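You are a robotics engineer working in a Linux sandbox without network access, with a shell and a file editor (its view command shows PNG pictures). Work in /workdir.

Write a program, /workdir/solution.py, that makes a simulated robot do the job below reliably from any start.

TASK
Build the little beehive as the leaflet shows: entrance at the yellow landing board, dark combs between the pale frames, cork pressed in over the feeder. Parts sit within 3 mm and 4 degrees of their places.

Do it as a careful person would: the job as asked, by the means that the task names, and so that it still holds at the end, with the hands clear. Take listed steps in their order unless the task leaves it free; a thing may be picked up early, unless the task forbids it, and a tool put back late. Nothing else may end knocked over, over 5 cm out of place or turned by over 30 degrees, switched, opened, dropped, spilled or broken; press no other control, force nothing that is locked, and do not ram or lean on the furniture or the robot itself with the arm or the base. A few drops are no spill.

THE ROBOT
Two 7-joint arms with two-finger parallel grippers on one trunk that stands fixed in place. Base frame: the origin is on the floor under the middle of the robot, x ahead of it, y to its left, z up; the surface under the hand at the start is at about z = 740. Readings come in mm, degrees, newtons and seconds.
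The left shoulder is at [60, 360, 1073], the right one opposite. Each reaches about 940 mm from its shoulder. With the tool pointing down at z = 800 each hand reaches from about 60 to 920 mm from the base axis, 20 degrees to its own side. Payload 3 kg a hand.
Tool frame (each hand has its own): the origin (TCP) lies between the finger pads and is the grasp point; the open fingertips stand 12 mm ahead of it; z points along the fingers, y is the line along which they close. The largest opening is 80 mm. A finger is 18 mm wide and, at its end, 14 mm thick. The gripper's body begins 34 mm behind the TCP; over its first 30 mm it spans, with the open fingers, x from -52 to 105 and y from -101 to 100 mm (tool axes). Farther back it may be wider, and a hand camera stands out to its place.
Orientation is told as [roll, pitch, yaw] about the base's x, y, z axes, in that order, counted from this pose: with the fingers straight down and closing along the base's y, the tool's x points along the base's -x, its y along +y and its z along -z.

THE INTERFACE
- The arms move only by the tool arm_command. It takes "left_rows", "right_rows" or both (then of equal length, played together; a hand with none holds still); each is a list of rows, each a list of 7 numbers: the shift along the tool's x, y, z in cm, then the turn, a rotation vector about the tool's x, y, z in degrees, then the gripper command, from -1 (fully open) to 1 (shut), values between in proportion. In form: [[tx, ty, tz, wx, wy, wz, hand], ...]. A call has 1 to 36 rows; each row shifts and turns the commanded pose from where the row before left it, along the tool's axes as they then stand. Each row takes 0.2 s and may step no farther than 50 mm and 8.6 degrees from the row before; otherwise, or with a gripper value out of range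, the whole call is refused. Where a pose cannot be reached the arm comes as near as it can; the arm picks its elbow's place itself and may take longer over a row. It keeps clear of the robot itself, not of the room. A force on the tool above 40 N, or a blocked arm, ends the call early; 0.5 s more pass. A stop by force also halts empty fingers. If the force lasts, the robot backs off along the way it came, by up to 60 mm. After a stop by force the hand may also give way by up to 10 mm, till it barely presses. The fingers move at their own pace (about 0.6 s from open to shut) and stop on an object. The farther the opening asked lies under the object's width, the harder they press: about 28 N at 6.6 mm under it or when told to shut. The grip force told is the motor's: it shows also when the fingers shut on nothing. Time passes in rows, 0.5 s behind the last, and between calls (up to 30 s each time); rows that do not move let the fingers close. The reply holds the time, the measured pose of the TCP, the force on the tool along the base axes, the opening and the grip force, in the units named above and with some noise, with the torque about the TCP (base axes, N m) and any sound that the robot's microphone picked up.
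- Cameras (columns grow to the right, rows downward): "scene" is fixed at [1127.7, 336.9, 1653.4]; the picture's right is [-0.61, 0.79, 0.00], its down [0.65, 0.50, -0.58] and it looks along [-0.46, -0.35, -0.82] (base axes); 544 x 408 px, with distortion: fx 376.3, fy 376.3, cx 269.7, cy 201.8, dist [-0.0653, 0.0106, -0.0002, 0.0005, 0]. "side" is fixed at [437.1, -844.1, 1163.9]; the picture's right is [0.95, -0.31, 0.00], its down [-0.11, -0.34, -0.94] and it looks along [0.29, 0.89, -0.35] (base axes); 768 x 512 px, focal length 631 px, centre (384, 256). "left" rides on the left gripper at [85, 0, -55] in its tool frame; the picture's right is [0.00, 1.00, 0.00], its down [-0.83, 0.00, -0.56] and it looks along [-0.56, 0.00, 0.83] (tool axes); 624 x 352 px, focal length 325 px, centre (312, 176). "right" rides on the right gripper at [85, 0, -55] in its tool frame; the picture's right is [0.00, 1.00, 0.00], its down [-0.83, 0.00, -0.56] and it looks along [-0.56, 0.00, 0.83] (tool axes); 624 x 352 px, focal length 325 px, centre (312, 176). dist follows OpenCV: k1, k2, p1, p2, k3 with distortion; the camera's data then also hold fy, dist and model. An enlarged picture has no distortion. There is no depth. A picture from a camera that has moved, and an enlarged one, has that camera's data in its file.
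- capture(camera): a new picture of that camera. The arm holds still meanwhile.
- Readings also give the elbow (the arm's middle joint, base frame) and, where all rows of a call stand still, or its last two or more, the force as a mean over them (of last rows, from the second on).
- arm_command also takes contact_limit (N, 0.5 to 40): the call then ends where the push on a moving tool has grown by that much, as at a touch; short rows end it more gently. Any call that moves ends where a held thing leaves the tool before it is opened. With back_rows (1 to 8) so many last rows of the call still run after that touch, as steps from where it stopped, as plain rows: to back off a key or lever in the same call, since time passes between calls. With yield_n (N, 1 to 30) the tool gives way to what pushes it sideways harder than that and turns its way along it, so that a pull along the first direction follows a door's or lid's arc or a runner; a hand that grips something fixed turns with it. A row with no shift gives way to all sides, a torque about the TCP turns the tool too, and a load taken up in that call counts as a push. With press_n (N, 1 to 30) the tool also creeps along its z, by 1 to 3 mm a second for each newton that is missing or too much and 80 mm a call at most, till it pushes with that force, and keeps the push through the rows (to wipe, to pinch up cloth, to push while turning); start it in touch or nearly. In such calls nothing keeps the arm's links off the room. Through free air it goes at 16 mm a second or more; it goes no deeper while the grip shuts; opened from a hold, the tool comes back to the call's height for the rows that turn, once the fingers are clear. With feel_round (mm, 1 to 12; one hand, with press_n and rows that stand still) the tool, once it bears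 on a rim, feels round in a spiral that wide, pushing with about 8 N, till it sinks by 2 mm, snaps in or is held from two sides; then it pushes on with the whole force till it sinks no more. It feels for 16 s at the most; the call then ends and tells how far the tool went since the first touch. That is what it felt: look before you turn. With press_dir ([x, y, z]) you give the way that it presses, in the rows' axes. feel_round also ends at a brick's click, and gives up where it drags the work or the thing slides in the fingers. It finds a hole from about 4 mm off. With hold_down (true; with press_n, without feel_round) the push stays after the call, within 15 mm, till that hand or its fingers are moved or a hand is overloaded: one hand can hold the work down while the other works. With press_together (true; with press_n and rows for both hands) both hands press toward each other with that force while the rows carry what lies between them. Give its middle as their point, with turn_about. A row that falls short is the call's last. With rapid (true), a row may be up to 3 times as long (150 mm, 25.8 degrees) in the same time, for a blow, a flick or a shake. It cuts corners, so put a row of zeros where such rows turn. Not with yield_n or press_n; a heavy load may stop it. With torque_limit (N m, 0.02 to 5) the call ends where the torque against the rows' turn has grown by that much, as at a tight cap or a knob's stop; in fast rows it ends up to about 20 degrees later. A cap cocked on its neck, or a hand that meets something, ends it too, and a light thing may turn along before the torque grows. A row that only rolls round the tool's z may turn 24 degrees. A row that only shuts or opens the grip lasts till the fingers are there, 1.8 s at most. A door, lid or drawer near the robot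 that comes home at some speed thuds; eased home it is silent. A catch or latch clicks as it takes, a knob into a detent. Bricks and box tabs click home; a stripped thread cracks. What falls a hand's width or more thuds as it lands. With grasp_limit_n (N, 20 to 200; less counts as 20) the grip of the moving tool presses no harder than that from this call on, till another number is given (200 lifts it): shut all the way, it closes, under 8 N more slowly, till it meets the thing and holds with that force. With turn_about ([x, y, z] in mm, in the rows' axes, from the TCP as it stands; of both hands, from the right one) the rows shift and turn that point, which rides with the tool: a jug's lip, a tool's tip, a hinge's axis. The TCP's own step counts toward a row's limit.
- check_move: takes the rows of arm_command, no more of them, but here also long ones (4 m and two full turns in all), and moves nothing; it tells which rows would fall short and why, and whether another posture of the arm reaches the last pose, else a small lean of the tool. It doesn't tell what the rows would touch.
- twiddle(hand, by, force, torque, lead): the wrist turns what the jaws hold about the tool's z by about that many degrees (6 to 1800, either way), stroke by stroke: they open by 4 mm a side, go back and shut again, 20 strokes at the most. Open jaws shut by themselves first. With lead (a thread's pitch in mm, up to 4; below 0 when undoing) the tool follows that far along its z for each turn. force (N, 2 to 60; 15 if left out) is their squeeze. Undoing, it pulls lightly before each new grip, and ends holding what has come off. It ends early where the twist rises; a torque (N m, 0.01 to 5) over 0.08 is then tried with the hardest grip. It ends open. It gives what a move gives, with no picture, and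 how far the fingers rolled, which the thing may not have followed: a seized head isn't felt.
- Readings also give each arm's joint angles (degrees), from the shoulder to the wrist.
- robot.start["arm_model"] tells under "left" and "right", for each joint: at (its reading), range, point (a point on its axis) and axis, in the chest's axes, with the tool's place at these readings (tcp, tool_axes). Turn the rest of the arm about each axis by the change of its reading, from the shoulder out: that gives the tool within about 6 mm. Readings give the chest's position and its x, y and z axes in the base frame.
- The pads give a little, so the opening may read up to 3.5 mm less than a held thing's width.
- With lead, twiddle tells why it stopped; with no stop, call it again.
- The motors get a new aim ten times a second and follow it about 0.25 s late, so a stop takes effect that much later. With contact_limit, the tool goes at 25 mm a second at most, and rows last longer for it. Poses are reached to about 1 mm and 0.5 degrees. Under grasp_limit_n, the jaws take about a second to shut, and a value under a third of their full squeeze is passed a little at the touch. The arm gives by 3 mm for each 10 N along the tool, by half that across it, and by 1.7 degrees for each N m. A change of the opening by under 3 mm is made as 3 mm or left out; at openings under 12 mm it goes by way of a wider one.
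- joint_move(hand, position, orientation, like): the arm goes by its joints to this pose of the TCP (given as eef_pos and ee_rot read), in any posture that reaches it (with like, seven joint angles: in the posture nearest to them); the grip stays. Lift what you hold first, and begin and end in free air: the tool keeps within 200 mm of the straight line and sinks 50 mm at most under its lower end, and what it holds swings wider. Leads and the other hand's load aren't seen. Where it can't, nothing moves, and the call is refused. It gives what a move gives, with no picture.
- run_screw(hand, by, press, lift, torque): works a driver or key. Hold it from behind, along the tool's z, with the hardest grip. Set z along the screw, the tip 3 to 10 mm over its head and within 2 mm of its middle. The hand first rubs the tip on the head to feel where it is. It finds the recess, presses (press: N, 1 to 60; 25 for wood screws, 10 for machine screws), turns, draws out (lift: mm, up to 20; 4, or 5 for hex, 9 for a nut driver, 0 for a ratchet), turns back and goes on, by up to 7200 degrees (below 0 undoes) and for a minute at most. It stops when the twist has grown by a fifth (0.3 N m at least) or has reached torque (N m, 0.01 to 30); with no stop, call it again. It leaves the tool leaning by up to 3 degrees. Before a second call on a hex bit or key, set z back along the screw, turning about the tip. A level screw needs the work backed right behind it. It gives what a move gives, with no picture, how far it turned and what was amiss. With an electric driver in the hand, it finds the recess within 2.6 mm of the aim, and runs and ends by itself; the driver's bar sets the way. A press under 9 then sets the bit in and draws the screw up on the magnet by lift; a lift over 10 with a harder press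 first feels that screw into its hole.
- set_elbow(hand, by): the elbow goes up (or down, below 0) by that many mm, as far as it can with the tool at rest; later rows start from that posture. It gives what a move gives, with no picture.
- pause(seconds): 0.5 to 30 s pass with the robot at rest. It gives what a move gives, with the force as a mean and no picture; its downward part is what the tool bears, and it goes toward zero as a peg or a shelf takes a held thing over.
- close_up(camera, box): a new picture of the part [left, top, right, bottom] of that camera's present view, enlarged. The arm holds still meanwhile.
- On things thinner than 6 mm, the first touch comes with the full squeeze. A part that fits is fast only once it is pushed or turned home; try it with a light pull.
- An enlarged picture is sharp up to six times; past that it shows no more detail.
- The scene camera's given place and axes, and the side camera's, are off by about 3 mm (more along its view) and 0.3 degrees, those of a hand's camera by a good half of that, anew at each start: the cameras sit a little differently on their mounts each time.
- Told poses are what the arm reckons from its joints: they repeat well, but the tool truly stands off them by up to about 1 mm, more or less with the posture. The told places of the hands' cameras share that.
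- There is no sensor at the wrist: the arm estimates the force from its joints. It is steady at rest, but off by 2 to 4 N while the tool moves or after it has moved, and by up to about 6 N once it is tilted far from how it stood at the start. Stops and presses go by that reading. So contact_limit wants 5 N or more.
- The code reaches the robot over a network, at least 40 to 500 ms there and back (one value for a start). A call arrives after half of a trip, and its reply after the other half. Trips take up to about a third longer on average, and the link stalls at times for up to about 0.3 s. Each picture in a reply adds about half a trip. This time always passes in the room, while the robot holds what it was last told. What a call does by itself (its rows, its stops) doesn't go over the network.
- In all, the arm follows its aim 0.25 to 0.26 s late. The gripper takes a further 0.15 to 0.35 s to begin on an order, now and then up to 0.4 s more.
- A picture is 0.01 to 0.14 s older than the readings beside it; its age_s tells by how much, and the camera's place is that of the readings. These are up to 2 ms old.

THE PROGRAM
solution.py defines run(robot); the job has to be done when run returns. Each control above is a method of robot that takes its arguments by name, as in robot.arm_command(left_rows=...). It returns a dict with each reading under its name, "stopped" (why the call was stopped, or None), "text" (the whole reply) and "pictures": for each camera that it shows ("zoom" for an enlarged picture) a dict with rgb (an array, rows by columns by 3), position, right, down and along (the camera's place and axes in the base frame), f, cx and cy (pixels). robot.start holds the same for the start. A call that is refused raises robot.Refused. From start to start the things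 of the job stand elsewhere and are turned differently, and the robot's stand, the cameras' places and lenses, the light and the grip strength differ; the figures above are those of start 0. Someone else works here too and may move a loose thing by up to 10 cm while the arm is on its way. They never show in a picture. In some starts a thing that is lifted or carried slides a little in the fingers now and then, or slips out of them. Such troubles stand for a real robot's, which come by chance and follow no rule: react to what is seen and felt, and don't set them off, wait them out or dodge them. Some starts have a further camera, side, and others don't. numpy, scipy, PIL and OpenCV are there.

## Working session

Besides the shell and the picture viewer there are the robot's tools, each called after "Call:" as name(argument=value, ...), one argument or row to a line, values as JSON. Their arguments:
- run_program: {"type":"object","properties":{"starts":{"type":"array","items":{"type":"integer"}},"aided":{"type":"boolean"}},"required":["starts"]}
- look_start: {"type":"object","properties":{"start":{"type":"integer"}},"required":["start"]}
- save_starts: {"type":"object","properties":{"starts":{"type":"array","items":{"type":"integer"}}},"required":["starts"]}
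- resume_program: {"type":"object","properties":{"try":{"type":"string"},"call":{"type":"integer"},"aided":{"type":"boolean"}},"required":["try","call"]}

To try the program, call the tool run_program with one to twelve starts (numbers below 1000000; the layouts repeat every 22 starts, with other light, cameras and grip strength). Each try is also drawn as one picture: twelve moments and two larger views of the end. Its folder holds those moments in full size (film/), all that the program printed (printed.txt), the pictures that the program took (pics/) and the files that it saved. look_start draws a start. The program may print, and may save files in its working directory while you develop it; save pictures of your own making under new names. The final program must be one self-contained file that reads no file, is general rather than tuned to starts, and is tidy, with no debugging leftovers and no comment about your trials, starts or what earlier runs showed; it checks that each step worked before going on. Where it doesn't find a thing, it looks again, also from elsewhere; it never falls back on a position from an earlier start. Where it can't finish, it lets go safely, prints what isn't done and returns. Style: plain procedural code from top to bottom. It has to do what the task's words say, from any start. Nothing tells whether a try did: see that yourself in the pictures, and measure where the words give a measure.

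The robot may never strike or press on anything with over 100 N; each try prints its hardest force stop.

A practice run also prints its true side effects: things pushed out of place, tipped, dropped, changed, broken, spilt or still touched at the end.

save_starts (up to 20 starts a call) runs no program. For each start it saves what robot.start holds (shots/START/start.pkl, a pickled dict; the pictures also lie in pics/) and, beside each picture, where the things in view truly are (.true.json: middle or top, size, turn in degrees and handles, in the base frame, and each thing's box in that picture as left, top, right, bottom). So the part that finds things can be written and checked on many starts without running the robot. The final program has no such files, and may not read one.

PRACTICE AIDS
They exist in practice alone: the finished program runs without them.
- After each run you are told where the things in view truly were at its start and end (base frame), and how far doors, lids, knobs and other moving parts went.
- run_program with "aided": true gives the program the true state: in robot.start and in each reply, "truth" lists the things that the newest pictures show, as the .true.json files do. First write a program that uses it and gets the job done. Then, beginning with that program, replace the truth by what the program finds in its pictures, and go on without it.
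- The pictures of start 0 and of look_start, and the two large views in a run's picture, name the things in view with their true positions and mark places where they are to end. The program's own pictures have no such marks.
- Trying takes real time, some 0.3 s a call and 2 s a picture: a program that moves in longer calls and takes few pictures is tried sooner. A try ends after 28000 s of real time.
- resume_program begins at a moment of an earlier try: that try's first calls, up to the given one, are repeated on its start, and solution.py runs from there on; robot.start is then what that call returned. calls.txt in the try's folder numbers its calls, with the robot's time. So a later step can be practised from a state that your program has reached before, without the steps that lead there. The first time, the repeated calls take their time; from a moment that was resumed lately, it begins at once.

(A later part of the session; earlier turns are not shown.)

```bash
cd /workdir && cat src/5_steps.py
```

```text
# ---------------------------------------------------------------- finding the parts

LONG_WALLS = ["long wall 1", "long wall 2"]
WALLS = LONG_WALLS + ["entrance wall", "vent wall"]
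FRAMES = ["feeder", "comb 1", "comb 2", "pale frame 1", "pale frame 2"]
SURE = 0.5      # share of matched edges at which a part counts as seen


def doubt_of(name):
    return IN_STAND if WAITING[kind(name)] else ON_TABLE


def middle(name):
    return apply(places[name], shape_of(name)["bounds"].mean(0))


def find(name, view, near=None):
    """Searches a picture for a waiting part and notes its place."""
    T, merit = search(name, view, shift(z=TABLE + WAITING[kind(name)]), doubt_of(name), near)
    trace("find", name, T, merit)
    if merit > SURE:
        places[name] = T
    return merit > SURE


def survey(robot, side, names):
    """Looks over the hand's side of the table, from one place after another, till it has found the parts."""
    for name in names:
        places.pop(name, None)
    for x, y, yaw in ((740, 170, 0), (720, 330, 0), (740, 0, -20), (700, 400, -80), (700, 100, -100), (700, 550, 0),
                      (820, 250, -40), (640, 200, 60)):
        travel(robot, side, viewpoint(side, (x, y * SIGN[side], TABLE + 70), 470, yaw * SIGN[side]))
        view = look(robot, side)
        if all([name in places or find(name, view) for name in names]):
            return
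    raise Setback("not found: " + ", ".join(name for name in names if name not in places))


def note_stand(stand, names):
    """The stand lies under the row of parts that it holds."""
    centre = np.mean([places[name][:2, 3] for name in names], axis=0)
    places[stand] = pose((*centre, TABLE), yaw=heading(places[names[0]]))


def confirm(name, views, doubt):
    """Fits a part near its noted place. Tells whether it is there."""
    T, share = fit(name, places[name], views, doubt)
    colour = colour_share(name, T, views[-1])
    trace("confirm", name, T, share, colour, places[name])
    if share > SURE and colour > 0.45:
        places[name] = T
    return share > SURE and colour > 0.45


def level(name):
    """Sets a part's noted pose upright, at its waiting height."""
    places[name] = pose((*places[name][:2, 3], TABLE + WAITING[kind(name)]), yaw=heading(places[name]))


def calibrate(robot, side, name, yaws):
    """Finds how the camera sits on the hand, from views of one part from several sides."""
    for _ in range(3):
        views = []
        for k, yaw in enumerate(yaws):
            travel(robot, side, viewpoint(side, middle(name), (300, 350)[k % 2], yaw * SIGN[side], (22, 36)[k % 2]))
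            views.append(look(robot, side))
        if not confirm(name, views[-1:], ON_TABLE) and not find(name, views[-1]):
            survey(robot, side, [name])
            continue
        before = hands[side]["mount"]
        level(name)
        T, _ = fit(name, places[name], views, ON_TABLE, (10, 8, 6, 4, 3, 2, 2, 1.5), calibrate=True)
        shares = [fit(name, T, [view], ON_TABLE / 1000, (1.5,))[1] for view in views]
        trace("calibrate", side, name, T, hands[side]["mount"], shares)
        if min(shares) > SURE:
            places[name] = T
            return
        hands[side]["mount"] = before
    raise Setback(f"no steady view of the {name}")


# ---------------------------------------------------------------- taking a part

# Where the tool holds each kind of part (y, z in the part's axes), and how wide the part is there.
HOLDS = {"long wall": (3.5, -20, 16), "entrance wall": (0, -18, 9), "vent wall": (0, -18, 9), "feeder": (0, 3, 23),
         "comb": (0, 3, 16), "pale frame": (0, 3, 16), "cover": (0, 27, 26), "cork": (0, 26, 30), "roof": (0, 78, 16)}
ROUND = ("cover", "cork")
IN_HAND = np.array([10, 0.5, 10, 0.15, 8, 0.5])


def grasps(name):
    """The ways to hold a part: tool poses in its axes."""
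    y, z, _ = HOLDS[kind(name)]
    return [pose((0, y, z), yaw=yaw) @ DOWN for yaw in range(0, 360, 30 if name == "cork" else 90 if name in ROUND else 180)]


def choose_grasp(side, name, goals):
    """The grasp, and the goal among those given, that suit the wrist best."""
    options = []
    for grasp in grasps(name):
        T = places[name] @ grasp
        room = gap(apply(T, hand_points(HOLDS[kind(name)][2] + 16)), [name]).min()
        for goal in goals:
            turns = abs(wrist_turn(side, T)), abs(wrist_turn(side, goal @ grasp))
            options.append((max(turns) + 0.2 * min(turns) + 30 * max(0, 6 - room), grasp, goal))
    return min(options, key=lambda option: option[0])[1:]


def see_again(robot, side, name):
    """Checks that a waiting part is where it was; if not, finds it anew. Tells whether it was there."""
    view = look(robot, side)
    was = places[name]
    level(name)
    if confirm(name, [view], doubt_of(name)):
        return apart(was, places[name])[0] < 8
    if not find(name, view, was):
        survey(robot, side, [name])
    return False


def take(robot, side, name, goals):
    """Picks a part up, so that it can go to one of the goals, and gives that goal."""
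    hand, width = hands[side], HOLDS[kind(name)][2]
    hand["grip"] = 1 - (width + 16) / 40
    for _ in range(5):
        grasp, goal = choose_grasp(side, name, goals)
        travel(robot, side, drawn_in(side, raised(places[name] @ grasp, CLEAR_Z)))
        if not see_again(robot, side, name):
            continue
        above = drawn_in(side, shift(z=50) @ places[name] @ grasp, LONGEST + 2)
        if not move(robot, side, above):
            raise Setback(f"the {name} is out of reach")
        if not confirm(name, [look(robot, side)], doubt_of(name)):
            continue
        T = places[name] @ grasp
        T = pose(T[:3, 3], yaw=heading(T @ DOWN)) @ DOWN
        if move(robot, side, shift(z=35) @ T, T, step=8, contact_limit=12):
            break
        move(robot, side, above)
    else:
        raise Setback(f"no way to the {name}")
    set_opening(robot, side, 0)
    if abs(hand["opening"] - width) > 4:
        set_opening(robot, side, width + 16)
        move(robot, side, above)
        raise Setback(f"the fingers missed the {name}")
    hand.update(holds=name, width=hand["opening"], held=inv(grasp))
    if not move(robot, side, shift(z=28) @ T, step=8, rest=0):
        raise Setback(f"the {name} is stuck")
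    travel(robot, side, drawn_in(side, raised(T, CLEAR_Z)))
    return goal


def see_held(side, view):
    """Measures how the part sits in the fingers."""
    hand = hands[side]
    name = hand["holds"]
    T, share = fit(name, places[name], [view], IN_HAND, (14, 10, 7, 5, 3.5, 2.5, 2))
    trace("held", name, inv(hand["tool"]) @ T, share, hand["held"])
    if share > 0.4:
        hand["held"], places[name] = inv(hand["tool"]) @ T, T
    return share > 0.4


def let_go(robot, side, wider=12):
    hand = hands[side]
    hand["holds"] = None
    set_opening(robot, side, hand["opening"] + wider)
    move(robot, side, shift(z=30) @ hand["aim"], step=10, rest=0)


def carry(side, T):
    """The tool pose that brings the held part to T."""
    return T @ inv(hands[side]["held"])


def set_aside(robot, side, name):
    """Puts a part down on a free spot of the table."""
    model = shape_of(name)
    reach = model["bounds"][1]
    inside = grid(np.linspace(-reach[0], reach[0], 15), np.linspace(-reach[1], reach[1], 11), [8])
    options = []
    for x, y, yaw in grid(np.arange(580, 800, 20), np.arange(200, 680, 20) * SIGN[side], [0, 90, 180, 270]):
        T = pose((x, y, TABLE), yaw=yaw)
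        points = apply(T, inside)
        room = min(gap(points, [name]).min(), (points[:, 0] - TABLE_X[0]).min() + 20,
                   (TABLE_Y[1] - abs(points[:, 1])).min() + 20)
        options.append((min(room, 70) - 0.02 * abs(x - 650) - 0.05 * abs(wrap(yaw - heading(places[name]))), T))
    goal = take(robot, side, name, [max(options, key=lambda option: option[0])[1]])
    travel(robot, side, carry(side, shift(z=25) @ goal))
    move(robot, side, carry(side, shift(z=-1) @ goal), step=3, contact_limit=6)
    let_go(robot, side)
    level(name)


# ---------------------------------------------------------------- step 1: the floor

def plan_drag(ignore):
    """The floor's poses on a clear way to a place where both hands reach all of it, and the least gap on that way."""
    start = np.r_[places["floor"][:2, 3], heading(places["floor"])]
    outline = shape_of("floor")["points"]
    outline = outline[outline[:, 2] < 20][::3] * (1, 1, 0) + (0, 0, 15)
    square = 90 * np.sign(start[2])
    shares = np.linspace(0, 1, 13)[1:, None]
    options = []
    for end in grid([645, 665, 685], np.arange(-30, 61, 10), square + np.array([-10, 0, 10])):
        for bend in (1, 0.4, 2.5):
            way = start + (end - start) * shares ** np.array([1, bend, bend])
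            poses = twist(np.c_[way[:, :2], np.full(12, TABLE), np.zeros((12, 2)), way[:, 2]])
            room = gap(apply(poses, outline), ["floor", *ignore]).min(1)
            merit = (4 * min(room.min(), 12) + min(room[-1], 35) - 0.15 * abs(end[0] - 665) - 0.15 * abs(end[1] - 10)
                     - 0.3 * abs(end[2] - square + 10) - (bend != 1))
            options.append((merit, poses, room.min()))
    return max(options, key=lambda option: option[0])[1:]


def draw_floor_near(robot):
    """Takes the floor by a post and slides it toward the robot."""
    side, hand = "left", hands["left"]
    hand["grip"] = 1 - 50 / 40
    for _ in range(5):
        floor = places["floor"]
        options = []
        for x, y, yaw, lean in grid(both(95), both(65), both(90), [0, 10, 20, 30, 40]):
            grasp = pose((x, y, 112), pitch=-lean, yaw=yaw) @ DOWN
            T = floor @ grasp
            options.append((lean + max(0, stretch(side, T @ shift(z=-70)) - 690) * 3 + abs(wrist_turn(side, T)) * 0.2
                            + 0.05 * norm(T[:3, 3] - shoulder(side)), grasp))
        grasp = min(options, key=lambda option: option[0])[1]
        travel(robot, side, drawn_in(side, floor @ grasp @ shift(z=-140)))
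        if not see_again(robot, side, "floor"):
            continue
        move(robot, side, places["floor"] @ grasp @ shift(z=-50))
        if not confirm("floor", [look(robot, side)], ON_TABLE):
            continue
        level("floor")
        if move(robot, side, places["floor"] @ grasp, step=8, contact_limit=12):
            break
    else:
        raise Setback("no way to the floor")
    set_opening(robot, side, 0)
    if abs(hand["opening"] - 24) < 4:
        hand.update(holds="floor", width=hand["opening"], held=inv(grasp))
        move(robot, side, *(plan_drag([])[0] @ grasp), step=9)
    hand["holds"] = None
    set_opening(robot, side, 50)
    move(robot, side, hand["aim"] @ shift(z=-50), step=15)
    level("floor")


def prepare_floor(robot):
    calibrate(robot, "left", "cover", (-140, -60, 30))
    set_aside(robot, "left", "cover")
    if plan_drag([])[1] < 6 and plan_drag(["cork"])[1] > plan_drag([])[1]:
        set_aside(robot, "left", "cork")
    draw_floor_near(robot)
    calibrate(robot, "left", "floor", (60, 0, -70, -140))


# ---------------------------------------------------------------- steps 2 to 7: walls and frames

HIVE = np.array([10, 10, 0.7, 0.1, 0.1, 5])
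built = {}      # part -> its pose in the floor's axes


def see_hive(views):
    """Measures where the hive stands; the parts in it go along."""
    seen = confirm("floor", views, HIVE)
    for name, seat in built.items():
        places[name] = places["floor"] @ seat
    return seen


def settle(robot, side, T, tip):
    """Brings the held part to T, closely at its point tip."""
    hand = hands[side]
    move(robot, side, carry(side, T), step=12, rest=2)
    for _ in range(3):
        miss = apply(T, tip) - apply(places[hand["holds"]], tip)
        if norm(miss) < 0.45:
            break
        move(robot, side, shift(*0.8 * miss) @ hand["aim"], rest=2)


def ease_in(robot, side, mouth, corner, stages, **options):
    """Works the held part into its opening by way of one lower corner.

    With the part at mouth, that corner is level with the rim. A stage gives the corner's offsets toward its
    own end, toward its own face and upward, and the part's tilts toward that end and that face.
    """
    end, face = np.sign(corner[:2])

    def at(along, across, up, tip, lean):
        return mouth @ pose(corner + (end * along, face * across, up), -face * lean, end * tip) @ shift(*-corner)

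    settle(robot, side, at(*stages[0]), corner)
    error = shift(*(hands[side]["aim"] - carry(side, at(*stages[0])))[:3, 3] * 0.5)
    path = []
    for a, b in zip(np.array(stages[:-1], float), np.array(stages[1:], float)):
        count = int(np.ceil(abs((b - a) / (1, 1, 1.2, 0.6, 3)).max()))
        path += [error @ carry(side, at(*a + (b - a) * (k + 1) / count)) for k in range(count)]
        path += path[-1:]
    return follow(robot, side, path, **options)


def hover(robot, side, seat, height):
    """Brings the held part over its seat, and measures both the hive and how the part sits in the fingers."""
    travel(robot, side, carry(side, places["floor"] @ shift(z=height + 45) @ seat) @ shift(x=50))
    views = [look(robot, side)]
    see_held(side, views[0])
    see_hive(views)
    travel(robot, side, carry(side, places["floor"] @ shift(z=height) @ seat), TABLE)
    views.append(look(robot, side))
    if not (see_held(side, views[1]) and see_hive(views)):
        raise Setback("no clear view over the hive")


def toward_shoulder(side, T):
    """The sign of a part's face that looks toward the shoulder."""
    return np.sign(T[:3, 1] @ (shoulder(side) - T[:3, 3]))


def fit_wall(robot, name, seats):
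    side = "left"
    goal = take(robot, side, name, [places["floor"] @ seat for seat in seats])
    seat = inv(places["floor"]) @ goal
    hover(robot, side, seat, 120)
    mouth = places["floor"] @ shift(z=105) @ seat
    corner = np.array([shape_of(name)["bounds"][1, 0], 4.5 * toward_shoulder(side, mouth), -105])
    tip = np.degrees(3 / corner[0])
    ok = ease_in(robot, side, mouth, corner,
                 [(-1.5, -2, 4, tip, 25), (-1.5, -2, -2, tip, 25), (1.2, -2, -2, tip, 25), (1.2, -2, -2, 0, 25),
                  (1.2, 0.6, -2, 0, 25), (1, 1, -3, 0, 10), (0.7, 0.8, -6, 0, 0), (0.4, 0.4, -14, 0, 0)],
                 contact_limit=10)
    view = look(robot, side)
    see_held(side, view)
    see_hive([view])
    trace("entered", ok, untwist(inv(places["floor"] @ seat) @ places[name]))
    move(robot, side, shift(z=-91) @ hands[side]["aim"], step=5, contact_limit=10)
    trace("down", untwist(inv(places["floor"] @ seat) @ places[name]))
    let_go(robot, side)
    check_seat(robot, side, name, seat)


def check_seat(robot, side, name, seat):
    hand = hands[side]
    travel(robot, side, viewpoint(side, apply(places["floor"], (0, 0, 100)), 270, -45 * SIGN[side]))
    views = [look(robot, side)]
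    places[name] = places["floor"] @ seat
    see_hive(views)
    places[name] = places["floor"] @ seat
    confirm(name, views, LOOSE)
    trace("seat", name, untwist(inv(places["floor"] @ seat) @ places[name]))
    built[name] = seat


def fit_frame(robot, name, x):
    side = "right"
    goal = take(robot, side, name, [places["floor"] @ pose((x, 0, 116), yaw=yaw) for yaw in both(90)])
    seat = inv(places["floor"]) @ goal
    hover(robot, side, seat, 112)
    mouth = places["floor"] @ shift(z=19) @ seat
    inward = -np.sign(seat[0, 3] * seat[0, 1]) * (name == "feeder")
    corner = np.array([60.5, 1e-3 * (inward or 1), -10])
    ok = move(robot, side, carry(side, shift(z=10) @ mouth), step=5, contact_limit=8)
    across = 1.2 * abs(inward)
    ok = ok and ease_in(robot, side, mouth, corner,
                 [(-1.5, across, 4, 2.5, 0), (-1.5, across, -2.5, 2.5, 0), (0.8, across, -2.5, 2.5, 0),
                  (0.8, across, -3.5, 0, 0), (0.2, across, -9, 0, 0)], contact_limit=8)
    see_held(side, look(robot, side))
    trace("entered", ok, untwist(inv(places["floor"] @ seat) @ places[name]))
    let_go(robot, side, 4.5)
    check_seat(robot, side, name, seat)


# ---------------------------------------------------------------- steps 8 to 10: cover, cork and roof

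def watch(robot, side):
    """Sends a hand to where its camera sees the hive and what hangs over it."""
    travel(robot, side, viewpoint(side, apply(places["floor"], (0, 0, 125)), 430, -50 * SIGN[side], 55))


def lower_onto(robot, side, name, seats, height):
    goal = take(robot, side, name, [places["floor"] @ seat for seat in seats])
    seat = inv(places["floor"]) @ goal
    travel(robot, side, carry(side, places["floor"] @ shift(z=height + 25) @ seat), CLEAR_Z + 20)
    watch(robot, OTHER[side])
    for up in (height + 25, height + 6):
        move(robot, side, carry(side, places["floor"] @ shift(z=up) @ seat), step=10, rest=2)
        view = look(robot, OTHER[side])
        see_hive([view])
        confirm(name, [view], LOOSE)
        trace("watch", untwist(inv(hands[side]["held"]) @ inv(hands[side]["tool"]) @ places[name]))
        hands[side]["held"] = inv(hands[side]["tool"]) @ places[name]
    settle(robot, side, places["floor"] @ shift(z=height + 3) @ seat, np.zeros(3))
    move(robot, side, shift(z=-height - 4) @ hands[side]["aim"], step=1.5, contact_limit=7)
    trace("down", untwist(inv(places["floor"] @ seat) @ places[name]))
    let_go(robot, side)
    stand_back(robot, side)
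    view = look(robot, OTHER[side])
    see_hive([view])
    confirm(name, [view], LOOSE)
    trace("seat", name, untwist(inv(places["floor"] @ seat) @ places[name]))
    built[name] = seat
    stand_back(robot, OTHER[side])


def fit_cork(robot):
    side, name = "left", "cork"
    take(robot, side, name, [places["floor"] @ pose((64, 0, 119), yaw=yaw) for yaw in range(0, 360, 30)])
    yaw = -45
    T = pose(apply(places["floor"], (64, 0, 119 + 26 + 70)), yaw=yaw) @ DOWN
    travel(robot, side, T)
    for up in (70, 25):
        view = look(robot, side)
        see_held(side, view)
        confirm("cover", [view], HIVE)
        hole = apply(places["cover"], (64, 0, 12))
        move(robot, side, shift(*hole + (0, 0, up / 3) - places[name][:3, 3]) @ hands[side]["aim"], rest=2)
    settle(robot, side, shift(*hole + (0, 0, 2) - places[name][:3, 3]) @ places[name], np.zeros(3))
    for k in range(7):
        move(robot, side, shift(z=-2.5) @ hands[side]["aim"], step=1, rest=2, contact_limit=15)
        trace("cork", places[name][:3, 3] - hole, hands[side]["force"])
    see_held(side, look(robot, side))
    let_go(robot, side)
    set_opening(robot, side, 0)
    T = pose(hole + (0, 0, 13 + 12 + 12), yaw=yaw) @ DOWN
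    move(robot, side, T, step=10)
    move(robot, side, shift(z=-15) @ T, step=1, contact_limit=6)
    trace("touch", hands[side]["tool"][:3, 3] - hole, hands[side]["force"])
    for force in (10, 20, 30):
        follow(robot, side, [hands[side]["aim"]] * 8, press_n=force)
        hands[side]["aim"] = hands[side]["tool"]
        trace("press", hands[side]["tool"][:3, 3] - hole, hands[side]["force"])
    move(robot, side, T, step=10)
    set_opening(robot, side, 60)
    travel(robot, side, viewpoint(side, hole, 200, -45, 55))
    view = look(robot, side)
    confirm("cover", [view], HIVE)
    places[name] = shift(*hole + (0, 0, -12))
    confirm(name, [view], np.array([3, 3, 5, 1, 1, .01]))
    trace("seat", name, untwist(inv(places["cover"]) @ places[name]))
    built[name] = pose((64, 0, 119))


def run(robot):
    for side in SIGN:
        hands[side] = {"mount": np.zeros(6), "grip": -1.0, "holds": None}
    note(robot.start)
    for hand in hands.values():
        hand["aim"] = hand["tool"]
    stand_back(robot, "left")
    survey(robot, "right", ["roof"] + FRAMES)
    note_stand("frame stand", FRAMES)
    stand_back(robot, "right")
    survey(robot, "left", ["cover", "floor"] + WALLS + ["cork"])
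    note_stand("wall stand", WALLS)
    prepare_floor(robot)
    walls = sorted(LONG_WALLS, key=lambda name: places[name][0, 3])
    seats = sorted([pose((0, -66, 125)), pose((0, 66, 125), yaw=180)], key=lambda seat: (places["floor"] @ seat)[0, 3])
    for name, seat in zip(walls, seats):
        fit_wall(robot, name, [seat])
    fit_wall(robot, "entrance wall", [pose((-96, 0, 125), yaw=yaw) for yaw in both(90)])
    fit_wall(robot, "vent wall", [pose((96, 0, 125), yaw=yaw) for yaw in both(90)])
    stand_back(robot, "left")
    calibrate(robot, "right", "floor", (60, 0, -70, -140))
    for name, x in zip(FRAMES, (64, 0, -32, 32, -64)):
        fit_frame(robot, name, x)
    stand_back(robot, "right")
    lower_onto(robot, "left", "cover", [pose((0, 0, 119))], 6)
    fit_cork(robot)
    stand_back(robot, "left")
    lower_onto(robot, "right", "roof", [pose((0, 0, 113), yaw=yaw) for yaw in (0, 180)], 18)
```

```bash
cd /workdir && ls runs && cat runs/009_start0/printed.txt | cut -c1-260
```

```text
002_start1
004_start0
005_start0
006_start0
007_start0
008_start0
009_start0
  #1 t3.6 l n15 [ 469.7  520.4 1129.9    0.     0.     0. ] err [0.3 0.4 0.1 0.  0.  0. ] F [-0.8 -1.6  0.2] w 80.1 
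  #2 t6.0 r n9 [ 627.3 -169.5 1182.6    0.     0.     0. ] err [0.3 0.5 0.1 0.  0.  0. ] F [-1.  -1.4 -1.1] w 80.1 
#3 find roof [ 829.95 -303.49  740.     -0.      0.     89.86] 0.82
#3 find feeder [ 625.82 -292.57  838.99    0.04   -0.    174.46] 0.68
#3 find comb 1 [ 633.85 -192.65  839.      0.25   -0.    175.36] 0.99
#3 find comb 2 [ 629.73 -243.2   839.      0.01   -0.    175.63] 0.80
#3 find pale frame 1 [ 617.58 -392.12  839.     -0.      0.    175.2 ] 0.82
#3 find pale frame 2 [ 621.76 -342.39  839.      0.02   -0.    175.41] 0.70
  #4 t12.9 r n16 [ 470.6 -519.2 1129.5    0.     0.     0. ] err [-0.6  0.8  0.5  0.   0.   0. ] F [0.8 0.  2.1] w 80.1 
  #5 t16.8 l n16 [ 626.7  170.1 1182.9    0.     0.     0. ] err [ 0.9  0.1 -0.2  0.   0.   0. ] F [-1.2 -1.7  1.7] w 80.1 
#6 find cover [644.76  12.83 739.99  -0.     0.   -82.24] 0.82
#6 find floor [844.06  -7.75 739.95   0.    -0.   -96.19] 0.69
#6 find long wall 1 [778.93 347.04 854.98   0.1    0.01 114.74] 0.68
#6 find long wall 2 [731.69 326.78 854.98  -0.01  -0.   114.79] 0.63
#6 find entrance wall [638.75 283.32 854.97  -0.2   -0.   114.49] 0.78
#6 find vent wall [685.51 304.97 854.98   0.02   0.   -65.63] 0.91
#6 find cork [704.78 163.43 740.     0.    -0.     0.1 ] 0.73
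  #7 t26.5 l n24 [ 667.1   31.9  976.8   -0.1    2.9 -139.8] err [-0.2 -0.2  0.   0.1 -0.1 -0.2] F [-1.9 -1.4  0.4] w 80.1 
  #9 t31.0 l n18 [ 589.1  109.5 1004.7    0.2  -11.1  -60.2] err [ 0.2  0.1 -0.9 -0.2 -0.1  0.2] F [-1.8 -0.5  0.7] w 80.1 
  #11 t35.8 l n20 [619.5  -2.  976.6   0.2   2.9  29.9] err [-0.3 -0.2  0.2 -0.2 -0.1  0.1] F [-1.2 -0.2 -0.1] w 80.1 
#12 confirm cover [644.45  11.51 739.98  -0.     0.   -83.18] 0.55 0.99 [644.76  12.83 739.99  -0.     0.   -82.24]
#12 calibrate left cover [644.84  11.14 739.99   0.    -0.   -82.39] [ 0.22  2.02 -4.39  0.04  0.03  0.03] [0.95 0.87 0.97]
  #13 t42.1 l n21 [644.4  11.3 980.1   0.    0.1 -82.5] err [ 0.2 -0.4 -0.1  0.   0.1  0.1] F [-1.7 -0.9  0.3] w 42.0 
#14 confirm cover [644.58  10.8  739.99   0.    -0.   -82.42] 0.96 0.89 [644.84  11.14 740.     0.     0.   -82.39]
  #15 t44.9 l n9 [644.5  11.  816.3   0.    0.1 -82.4] err [ 0.2 -0.1  0.7  0.   0.1 -0. ] F [-1.4 -1.3  0.2] w 42.0 
#16 confirm cover [644.34  11.32 739.95   0.     0.   -81.87] 0.69 0.88 [644.58  10.8  739.99   0.    -0.   -82.42]
  #17 t47.9 l n8 [643.7  11.5 766.7   0.    0.1 -81.9] err [ 0.3 -0.6  0.3 -0.   0.1  0. ] F [-1.5 -1.5  1.1] w 42.0 
  #18 t49.3 l n1 [643.6  11.7 766.9   0.    0.1 -81.9] err [ 0.5 -0.7  0.1 -0.   0.1  0. ] F [-2.3 -0.9  1.9] w 25.8 
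  #19 t50.8 l n4 [643.6  11.6 794.3   0.    0.1 -82. ] err [ 0.4 -0.7  0.7 -0.   0.1  0.1] F [-1.7 -0.9 -0.7] w 25.8 
  #20 t53.1 l n9 [644.1  11.5 979.8   0.    0.1 -81.9] err [ 0.2 -0.2  0.2 -0.   0.1  0. ] F [-2.3 -0.5 -1.1] w 25.5 
  #21 t59.1 l n27 [700.2 579.9 791.2   0.1  -0.1  -0.1] err [-0.2 -0.1  0.8 -0.1 -0.1  0.1] F [-0.5 -2.2 -2. ] w 25.5 
  #22 t61.8 l n10 [700.  579.9 767.    0.1  -0.1  -0.1] err [ 0.  -0.1 -1.  -0.1 -0.1  0.1] F [-2.5 -1.1  2.5] w 25.5 
  #23 t63.8 l n1 [700.  579.9 767.    0.1  -0.1  -0.1] err [ 0.  -0.1 -1.  -0.1 -0.1  0.1] F [-1.8 -0.9  0.1] w 37.5 
  #24 t65.0 l n3 [699.6 579.6 794.8   0.1   0.   -0.1] err [ 0.4 -0.4  1.2 -0.1 -0.   0.1] F [-1.3 -1.6 -1.1] w 37.5 
  #25 t72.0 l n25 [789.8  94.  991.4  -0.2   0.   -6. ] err [-0.1  0.3  0.6  0.2 -0.  -0.2] F [-1.8 -2.   1.2] w 49.6 
#26 confirm floor [844.99  -8.82 739.9    0.     0.01 -96.48] 0.91 0.91 [844.06  -7.75 740.     0.     0.   -96.19]
  #27 t74.5 l n7 [791.2  92.7 901.9  -0.2   0.   -6.5] err [-0.1 -0.2  0.   0.2  0.   0. ] F [-1.  -1.4  0.5] w 49.6 
#28 confirm floor [845.12  -8.7  739.86   0.     0.01 -96.48] 0.89 0.89 [844.99  -8.82 739.9    0.     0.01 -96.48]
  #29 t77.6 l n8 [790.9  92.5 851.8  -0.2   0.1  -6.5] err [ 0.3 -0.6  0.2  0.2  0.1  0. ] F [-0.8 -1.  -0.1] w 49.6 
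  #30 t79.0 l n1 [790.9  92.6 851.9   0.    0.   -6.5] err [ 0.3 -0.5  0.1 -0.  -0.   0. ] F [-2.2 -0.3  0.8] w 24.1 
  #31 t86.2 l n25 [617.3  74.9 851.6   0.    0.  -10.1] err [ 0.2  0.   0.4 -0.  -0.   0.1] F [-0.5  0.3 -0.2] w 24.1 
  #32 t87.4 l n1 [617.2  75.1 852.5   0.    0.  -10.1] err [ 0.3  0.2 -0.5 -0.  -0.   0.1] F [-0.6 -0.3  0.1] w 50.1 
  #33 t89.6 l n8 [617.1  75.3 902.4   0.    0.  -10.1] err [ 0.5  0.4 -0.4 -0.  -0.   0.1] F [-1.3 -1.6  0. ] w 50.1 
  #34 t94.2 l n20 [ 652.7  -36.3 1022.3    0.2    2.7   59.9] err [-0.3  0.7  0.  -0.2 -0.3  0.1] F [-2.3 -0.6  0.5] w 50.1 
  #36 t98.3 l n16 [ 556.5  -10.7 1049.9   -0.1  -10.9   -0. ] err [ 0.2  0.6 -0.6  0.1  0.1 -0. ] F [-1.4  0.1  0.6] w 50.1 
  #38 t102.5 l n17 [ 657.7   16.5 1022.6    0.     3.   -70.1] err [ 0.1 -0.1 -0.2 -0.  -0.   0.1] F [-0.4 -0.7  0.5] w 50.1 
  #40 t106.8 l n17 [ 742.6   64.7 1049.1    0.1  -11.2 -140. ] err [ 0.3  0.5  0.2 -0.1 -0.2 -0. ] F [-0.7 -0.1  1.3] w 50.1 
#41 confirm floor [666.98 -30.51 739.93   0.     0.   -99.97] 0.85 0.87 [ 664.63  -30.03  740.      0.      0.   -100.1 ]
#41 calibrate left floor [667.13 -30.52 739.97   0.01   0.01 -99.99] [ 0.43  1.92 -5.15  0.02  0.01 -0.04] [0.85 0.81 0.89 0.87]
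  #42 t112.2 l n17 [729.  324.9 980.1  -0.2  -0.2 -65.3] err [-0.6  0.3 -0.1  0.2 -0.2  0.1] F [-1.9 -1.9  0.7] w 31.9 
#43 confirm long wall 2 [732.92 328.64 855.05   0.13   0.   114.72] 0.92 0.99 [731.69 326.78 855.     0.     0.   114.79]
  #44 t114.5 l n7 [729.7 326.6 885.3  -0.3  -0.1 -65.3] err [-0.5 -0.2 -0.2  0.2 -0.1  0. ] F [ 0.5 -1.8 -1. ] w 31.9 
#45 confirm long wall 2 [732.91 328.43 855.11   0.26   0.01 114.7 ] 0.81 0.93 [732.92 328.64 855.05   0.13   0.   114.72]
  #46 t117.6 l n8 [729.7 326.3 835.1   0.2  -0.  -65.3] err [-0.6 -0.2  0.  -0.2  0.  -0. ] F [-1.8 -0.1  0.1] w 31.9 
  #47 t118.9 l n1 [729.6 326.2 835.1   0.1   0.  -65.3] err [-0.6 -0.3  0.  -0.1  0.  -0. ] F [-1.9 -0.4  0.1] w 15.7 
  #48 t120.3 l n4 [729.6 326.3 863.2   0.2   0.  -65.2] err [-0.5 -0.3 -0.1 -0.2  0.  -0.1] F [-0.7 -1.7 -0.5] w 15.7 
  #49 t122.3 l n7 [729.7 326.9 980.4   0.2  -0.  -65.3] err [-0.   0.  -0.4 -0.2  0.  -0. ] F [-0.6 -0.4  0. ] w 15.7 
  #50 t127.9 l n25 [ 596.9  -69.4 1010.3    0.    -0.1   80.2] err [ 0.4 -0.1 -0.3 -0.  -0.1 -0.2] F [-1.  -0.4 -0.2] w 15.7 
#51 held long wall 2 [ -0.51   3.56 -18.21 179.99   1.91  -0.15] 0.54 [  0.    3.5 -20.  180.    0.   -0. ]
#51 confirm floor [666.9  -30.65 740.22   0.02   0.02 -99.97] 0.87 0.99 [667.13 -30.52 739.97   0.01   0.01 -99.99]
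  #52 t130.5 l n8 [605.4 -19.4 967.3  -0.   -1.6  80.1] err [-0.4 -0.  -0.3 -0.   0.3 -0.2] F [-0.9 -0.9 -0.4] w 15.7 
#53 held long wall 2 [ -0.52   3.58 -18.59 180.     0.93  -0.2 ] 0.56 [ -0.51   3.56 -18.21 179.99   1.91  -0.15]
#53 confirm floor [666.84 -30.64 740.23   0.02   0.03 -99.98] 0.79 0.99 [666.9  -30.65 740.22   0.02   0.02 -99.97]
  #54 t133.0 l n6 [570.5 -15.3 953.  -25.1  -2.8  80.1] err [-0.   0.2  0.9  0.1  0.1  0.1] F [-2.4 -0.7 -0.7] w 15.7 
  #55 t134.2 l n3 [570.2 -15.6 954.  -25.   -2.8  80.1] err [ 0.4  0.1  0.4 -0.   0.1  0.1] F [-1.9 -0.5 -0.5] w 15.7 
  #56 t135.4 l n3 [570.3 -15.5 954.  -25.   -2.7  80.1] err [ 0.7  0.1  0.1 -0.   0.2  0. ] F [-1.9 -0.5 -0.5] w 15.7 
  #57 t136.6 l n3 [571.1 -14.9 953.7 -25.   -2.8  80.1] err [ 0.4 -0.4  0.4 -0.   0.1  0.1] F [-1.4  0.2 -0.3] w 15.7 
  #58 t144.4 l n36 [605.2 -20.6 938.2  -0.2  -1.2  79.5] err [ 0.5 -0.4  0.6  0.2 -0.2  0.3] F [-0.8 -1.1 -0.2] w 15.7 
  #59 t145.5 l n2 [605.2 -20.5 938.   -0.2  -1.2  79.5] err [ 0.4 -0.3 -0.4  0.2 -0.2  0.3] F [-0.9 -1.   0. ] w 15.7 
#60 held long wall 2 [  1.39   3.24 -19.95 179.98  -0.52  -0.3 ] 0.70 [ -0.52   3.58 -18.59 180.     0.93  -0.2 ]
#60 confirm floor [ 666.07  -30.9   739.82    0.02    0.02 -100.52] 0.96 1.00 [666.84 -30.64 740.23   0.02   0.03 -99.98]
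#60 entered True [ 2.62  1.02 93.11  0.16  1.7   0.32]
  #61 t150.4 l n20 [605.3 -20.8 846.5  -0.2  -1.1  79.5] err [ 0.7 -0.5  0.1  0.2 -0.1  0.3] F [-2.1 -1.2  1.2] w 15.7 
#61 down [2.9  1.14 1.61 0.16 1.6  0.32]
  #62 t151.7 l n1 [605.3 -20.8 846.6  -0.2  -1.1  79.5] err [ 0.7 -0.5  0.   0.2 -0.1  0.3] F [-1.7 -1.2  1.7] w 27.7 
  #63 t153.1 l n4 [605.5 -20.9 876.3  -0.2  -1.1  79.5] err [ 0.8 -0.7  0.3  0.2 -0.1  0.3] F [-1.8 -0.9  0.5] w 27.7 
  #64 t159.1 l n27 [ 646.2  -12.3 1030.2    0.1   -0.1  -45.1] err [-1.2 -0.8  0.3 -0.1 -0.1  0.1] F [-1.9 -0.7  0.2] w 27.7 
#65 confirm floor [ 666.64  -32.53  740.     -0.      0.03 -100.18] 0.81 0.98 [ 666.07  -30.9   739.82    0.02    0.02 -100.52]
#65 confirm long wall 2 [ 601.49  -20.27  865.21    0.03   -0.22 -100.16] 0.90 0.80 [ 601.67  -20.93  865.     -0.      0.03 -100.18]
#65 seat long wall 2 [-0.62 -0.3   0.21  0.04 -0.25  0.01]
  #66 t163.5 l n16 [776.1 344.7 979.9  -0.4   0.2 -65.3] err [-0.9 -0.   0.1  0.3  0.2  0. ] F [-0.8 -0.7 -0.5] w 31.9 
#67 confirm long wall 1 [779.93 350.2  855.03  -0.05   0.   114.73] 0.93 1.00 [778.93 347.04 855.     0.     0.   114.74]
  #68 t165.8 l n7 [777.2 348.6 885.1   0.1   0.2 -65.3] err [-0.3  0.3 -0.1 -0.   0.2  0. ] F [-2.2 -0.1 -0.4] w 31.9 
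#69 confirm long wall 1 [780.12 349.98 855.11   0.11   0.02 114.74] 0.80 0.98 [779.93 350.2  855.03  -0.05   0.   114.73]
  #70 t168.9 l n8 [777.3 347.4 835.1   0.1   0.3 -65.3] err [-1.2 -0.1  0.  -0.1  0.3  0. ] F [-0.6 -1.  -0.4] w 31.9 
  #71 t170.1 l n1 [777.2 347.4 835.1   0.1   0.2 -65.3] err [-1.1 -0.2  0.  -0.1  0.2  0. ] F [-0.8 -1.3 -0.3] w 15.7 
  #72 t171.6 l n4 [777.5 347.9 862.7   0.1   0.3 -65.3] err [-0.8  0.3  0.4 -0.1  0.3  0. ] F [-1.4  0.1 -0.6] w 15.7 
  #73 t173.6 l n7 [777.3 347.9 980.2   0.1   0.2 -65.3] err [-0.7  0.1 -0.2 -0.1  0.2  0. ] F [-1.  -0.2 -0.6] w 15.7 
  #74 t177.2 l n15 [ 736.9    5.2 1010.     0.4   -0.1 -100. ] err [-0.3 -0.   0.  -0.4 -0.1 -0.2] F [-0.7 -1.1 -1. ] w 15.7 
#75 held long wall 1 [  1.02   3.25 -19.54 179.98  -0.2   -0.16] 0.67 [  0.    3.5 -20.  180.    0.   -0. ]
#75 confirm floor [ 666.57  -32.5   739.76   -0.01    0.04 -100.12] 0.86 0.45 [ 666.64  -32.53  740.     -0.      0.03 -100.18]
  #76 t179.8 l n8 [ 728.4  -45.3  965.7    0.1    0.1 -100.4] err [-0.6  0.3 -0.2 -0.1 -0.1  0.1] F [-1.6  0.6  0. ] w 15.7 
#77 held long wall 1 [  1.75   3.34 -19.4  179.96  -0.49  -0.13] 0.79 [  1.02   3.25 -19.54 179.98  -0.2   -0.16]
#77 confirm floor [ 666.36  -32.54  739.64   -0.01    0.06 -100.23] 0.76 0.36 [ 666.64  -32.53  740.     -0.      0.03 -100.18]
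Traceback (most recent call last):
  File "solution.py", line 1118, in run
    _run(Counted(robot))
    ~~~~^^^^^^^^^^^^^^^^
  File "solution.py", line 1063, in run
    fit_wall(robot, name, [seat])
    ~~~~~~~~^^^^^^^^^^^^^^^^^^^^^
  File "solution.py", line 928, in fit_wall
    hover(robot, side, seat, 120)
    ~~~~~^^^^^^^^^^^^^^^^^^^^^^^^
  File "solution.py", line 916, in hover
    raise Setback("no clear view over the hive")
<run_path>.Setback: no clear view over the hive
```

```bash
cd /workdir && ls runs/009_start0/pics | grep png; cat runs/009_start0/calls.txt | sed -n 48,66p | cut -c1-150; cat dev.py | head -80; cat mos.py
```

```text
000_left.png
000_right.png
000_scene.png
000_side.png
004_right.png
008_left.png
011_left.png
013_left.png
016_left.png
019_left.png
021_left.png
036_left.png
038_left.png
048_left.png
050_left.png
053_left.png
055_left.png
058_left.png
060_left.png
068_left.png
070_left.png
079_left.png
085_left.png
088_left.png
090_left.png
097_left.png
099_left.png
48 120.3 s arm_command
49 122.3 s arm_command
50 127.9 s arm_command
51 128.1 s capture
52 130.5 s arm_command
53 130.6 s capture
54 133.0 s arm_command
55 134.2 s arm_command
56 135.4 s arm_command
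57 136.6 s arm_command
58 144.4 s arm_command
59 145.5 s arm_command
60 145.6 s capture
61 150.4 s arm_command
62 151.7 s arm_command
63 153.1 s arm_command
64 159.1 s arm_command
65 159.2 s capture
66 163.5 s arm_command
import pickle
from core import *
def view_of(pic):
    T=np.eye(4); T[:3,:3]=np.c_[pic['right'],pic['down'],pic['along']]; T[:3,3]=pic['position']
    U,_,V=np.linalg.svd(T[:3,:3]); T[:3,:3]=U@V
    img=np.log(cv2.GaussianBlur(pic['rgb'].astype(np.float32),(0,0),0.7)+20)
    return dict(told=T,f=pic['f'],c=np.array([pic['cx'],pic['cy']])-0.5,img=img,rgb=pic['rgb'])
def pix(v,Pc): return v['c']+v['f']*Pc[...,:2]/Pc[...,2:]
def sample(img,u): 
    u=u.astype(np.float32); return cv2.remap(img,u[...,0],u[...,1],cv2.INTER_LINEAR,borderMode=cv2.BORDER_REPLICATE)
def measure(v,C,T,sh,reach,others=()):
    M=inv(C)@T
    Pc=apply(M,sh['points']); ok=Pc[:,2]>20
    u=pix(v,Pc); h,w=v['img'].shape[:2]
    ok&=(u[:,0]>4)&(u[:,0]<w-5)&(u[:,1]>4)&(u[:,1]<h-5)
    idx=np.flatnonzero(ok)
    idx=idx[~hidden(sh['points'][idx],inv(M)[:3,3],sh['solids'])]
    for To,so in others:
        idx=idx[~hidden(apply(inv(To)@T,sh['points'][idx]),(inv(To)@C)[:3,3],so['solids'])]
    if len(idx)==0: return None
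    u=u[idx]; t=pix(v,Pc[idx]+sh['ways'][idx]@M[:3,:3].T)-u
    t/=norm(t,axis=1,keepdims=True)+1e-9; n=t[:,::-1]*[1,-1]
    W=int(np.ceil(reach))+2; s=np.arange(-W,W+1.)
    prof=sum(sample(v['img'],u[:,None]+s[None,:,None]*n[:,None]+k*t[:,None]) for k in(-2,-1,0,1,2))/5
    g=norm(prof[:,2:]-prof[:,:-2],axis=2); s=s[1:-1]
    peak=(g[:,1:-1]>=g[:,:-2])&(g[:,1:-1]>g[:,2:])
    sc=np.where(peak,np.minimum(g[:,1:-1],0.3)*np.exp(-(s[1:-1]/reach)**2),0)
    k=sc.argmax(1)+1; r=np.arange(len(k)); a,b,c=g[r,k-1],g[r,k],g[r,k+1]
    off=s[k]+0.5*(a-c)/np.minimum(a-2*b+c,-1e-6)
    wt=np.clip((b-0.03)/0.12,0,1)*(sc.max(1)>0)
    return dict(idx=idx,u=u,n=n,at=u+np.clip(off,-W,W)[:,None]*n,w=wt,off=off)
def draw(v,C,items,scale=2):
    im=cv2.resize(v['rgb'],None,fx=scale,fy=scale,interpolation=cv2.INTER_CUBIC)
    for T,sh in items:
        m=measure(v,C,T,sh,2,[(a,b) for a,b in items if a is not T])
        if m is None: continue
        for u,w,o in zip(m['u'],m['w'],m['off']):
            cv2.circle(im,tuple(int(x) for x in ((u+.5)*scale-.5)*16),16,(0,255,0) if w>.2 and abs(o)<1 else (255,0,255),-1,cv2.LINE_AA,4)
    return im
def ortho(v,C,T,w,h,res):
    a=(np.arange(int(w/res))+.5)*res-w/2; b=h/2-(np.arange(int(h/res))+.5)*res
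    P=np.stack(np.broadcast_arrays(a[None,:],b[:,None],0.),-1)
    u=pix(v,apply(inv(C)@T,P)).astype(np.float32)
    return cv2.remap(v['rgb'],u[...,0],u[...,1],cv2.INTER_CUBIC)
def load(run,n): return [view_of(p) for p in pickle.load(open(f'/workdir/runs/{run}/{n}.pkl','rb'))]
def save(n,im): cv2.imwrite(f'/workdir/v/{n}.png',im[...,::-1])
def genfit(views,build,x0,prior,reaches=(8,6,4,3,2,2,1.5,1.5),mount0=np.zeros(6),mprior=(1.5,1.5,1.5,.2,.2,.2)):
    """build(x)->list of (T,shape) with a fixed number of points; returns x, mount"""
    x=np.r_[x0,mount0].astype(float); x00=x.copy(); pr=np.r_[prior,mprior]
    for reach in reaches:
        items=build(x[:-6]); ms=[]
        for v in views:
            C=v['told']@twist(x[-6:])
            for i,(T,sh) in enumerate(items):
                m=measure(v,C,T,sh,reach*max(1,(v['f']/325)**.7),[it for j,it in enumerate(items) if j!=i])
                if m: ms.append((v,i,m))
        def res(x):
            it=build(x[:-6])
            return np.concatenate([((pix(v,apply(inv(v['told']@twist(x[-6:]))@it[i][0],it[i][1]['points'][m['idx']]))-m['at'])*m['n']).sum(1)/max(1,(v['f']/325)**.7) for v,i,m in ms])
        w0=np.concatenate([m['w'] for _,_,m in ms]); r=res(x)
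        J=np.stack([(res(x+np.eye(len(x))[k]*1e-3)-r)/1e-3 for k in range(len(x))],1)
        d=np.zeros(len(x))
        for _ in range(6):
            w=w0/(1+((r+J@d)/(reach/4))**2)**2/4
            d=np.linalg.solve(J.T@(w[:,None]*J)+np.diag(1/pr**2),-J.T@(w*r)-(x-x00)/pr**2)
        x+=d
    print('rms',np.sqrt((w*r*r).sum()/w.sum()).round(3),'inl',((abs(r)<1)&(w0>.2)).mean().round(2),len(r))
    return x[:-6],x[-6:]
import pickle,numpy as np,cv2,sys
def mosaic(L,s=3):
    c=L[0]
    M=cv2.resize(c['rgb'],None,fx=s,fy=s,interpolation=cv2.INTER_CUBIC)
    for z in L[1:]:
        k=c['f']*s/z['f']
        A=np.array([[k,0,c['cx']*s-k*z['cx']],[0,k,c['cy']*s-k*z['cy']]])
        w=cv2.warpAffine(z['rgb'],A,M.shape[1::-1],flags=cv2.INTER_LINEAR); m=cv2.warpAffine(np.ones(z['rgb'].shape[:2],np.uint8),A,M.shape[1::-1],flags=cv2.INTER_NEAREST)
        M[m>0]=w[m>0]
    d=dict(c); d.update(rgb=M,f=c['f']*s,cx=c['cx']*s,cy=c['cy']*s)
    return d
if __name__=='__main__':
    for n in sys.argv[2:]:
        L=pickle.load(open(f'{sys.argv[1]}/{n}.pkl','rb'))
        M=mosaic(L)['rgb']
        cv2.imwrite(f'v/{n}.png',M[::-1,::-1,::-1][250:,300:-300])
```

```bash
cd /workdir && cat > tile.py <<'E'
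import sys,cv2,numpy as np,glob
# tile.py RUN out cols scale id...
run,out,cols,scale=sys.argv[1],sys.argv[2],int(sys.argv[3]),float(sys.argv[4])
ims=[]
for i in sys.argv[5:]:
    f=sorted(glob.glob(f'runs/{run}/pics/{int(i):03d}_*.png'))[0]
    im=cv2.imread(f); im=cv2.resize(im,(int(624*scale),int(352*scale)),interpolation=cv2.INTER_CUBIC)
    cv2.putText(im,f.split('/')[-1][:-4],(5,16),0,0.5,(0,0,255),1); ims.append(im)
while len(ims)%cols: ims.append(np.zeros_like(ims[0]))
cv2.imwrite(f'v/{out}.png',np.vstack([np.hstack(ims[k:k+cols]) for k in range(0,len(ims),cols)]))
E
python3 tile.py 009_start0 t 2 1.4 68 70 79 85 97 99
```

```text
(no output)
```

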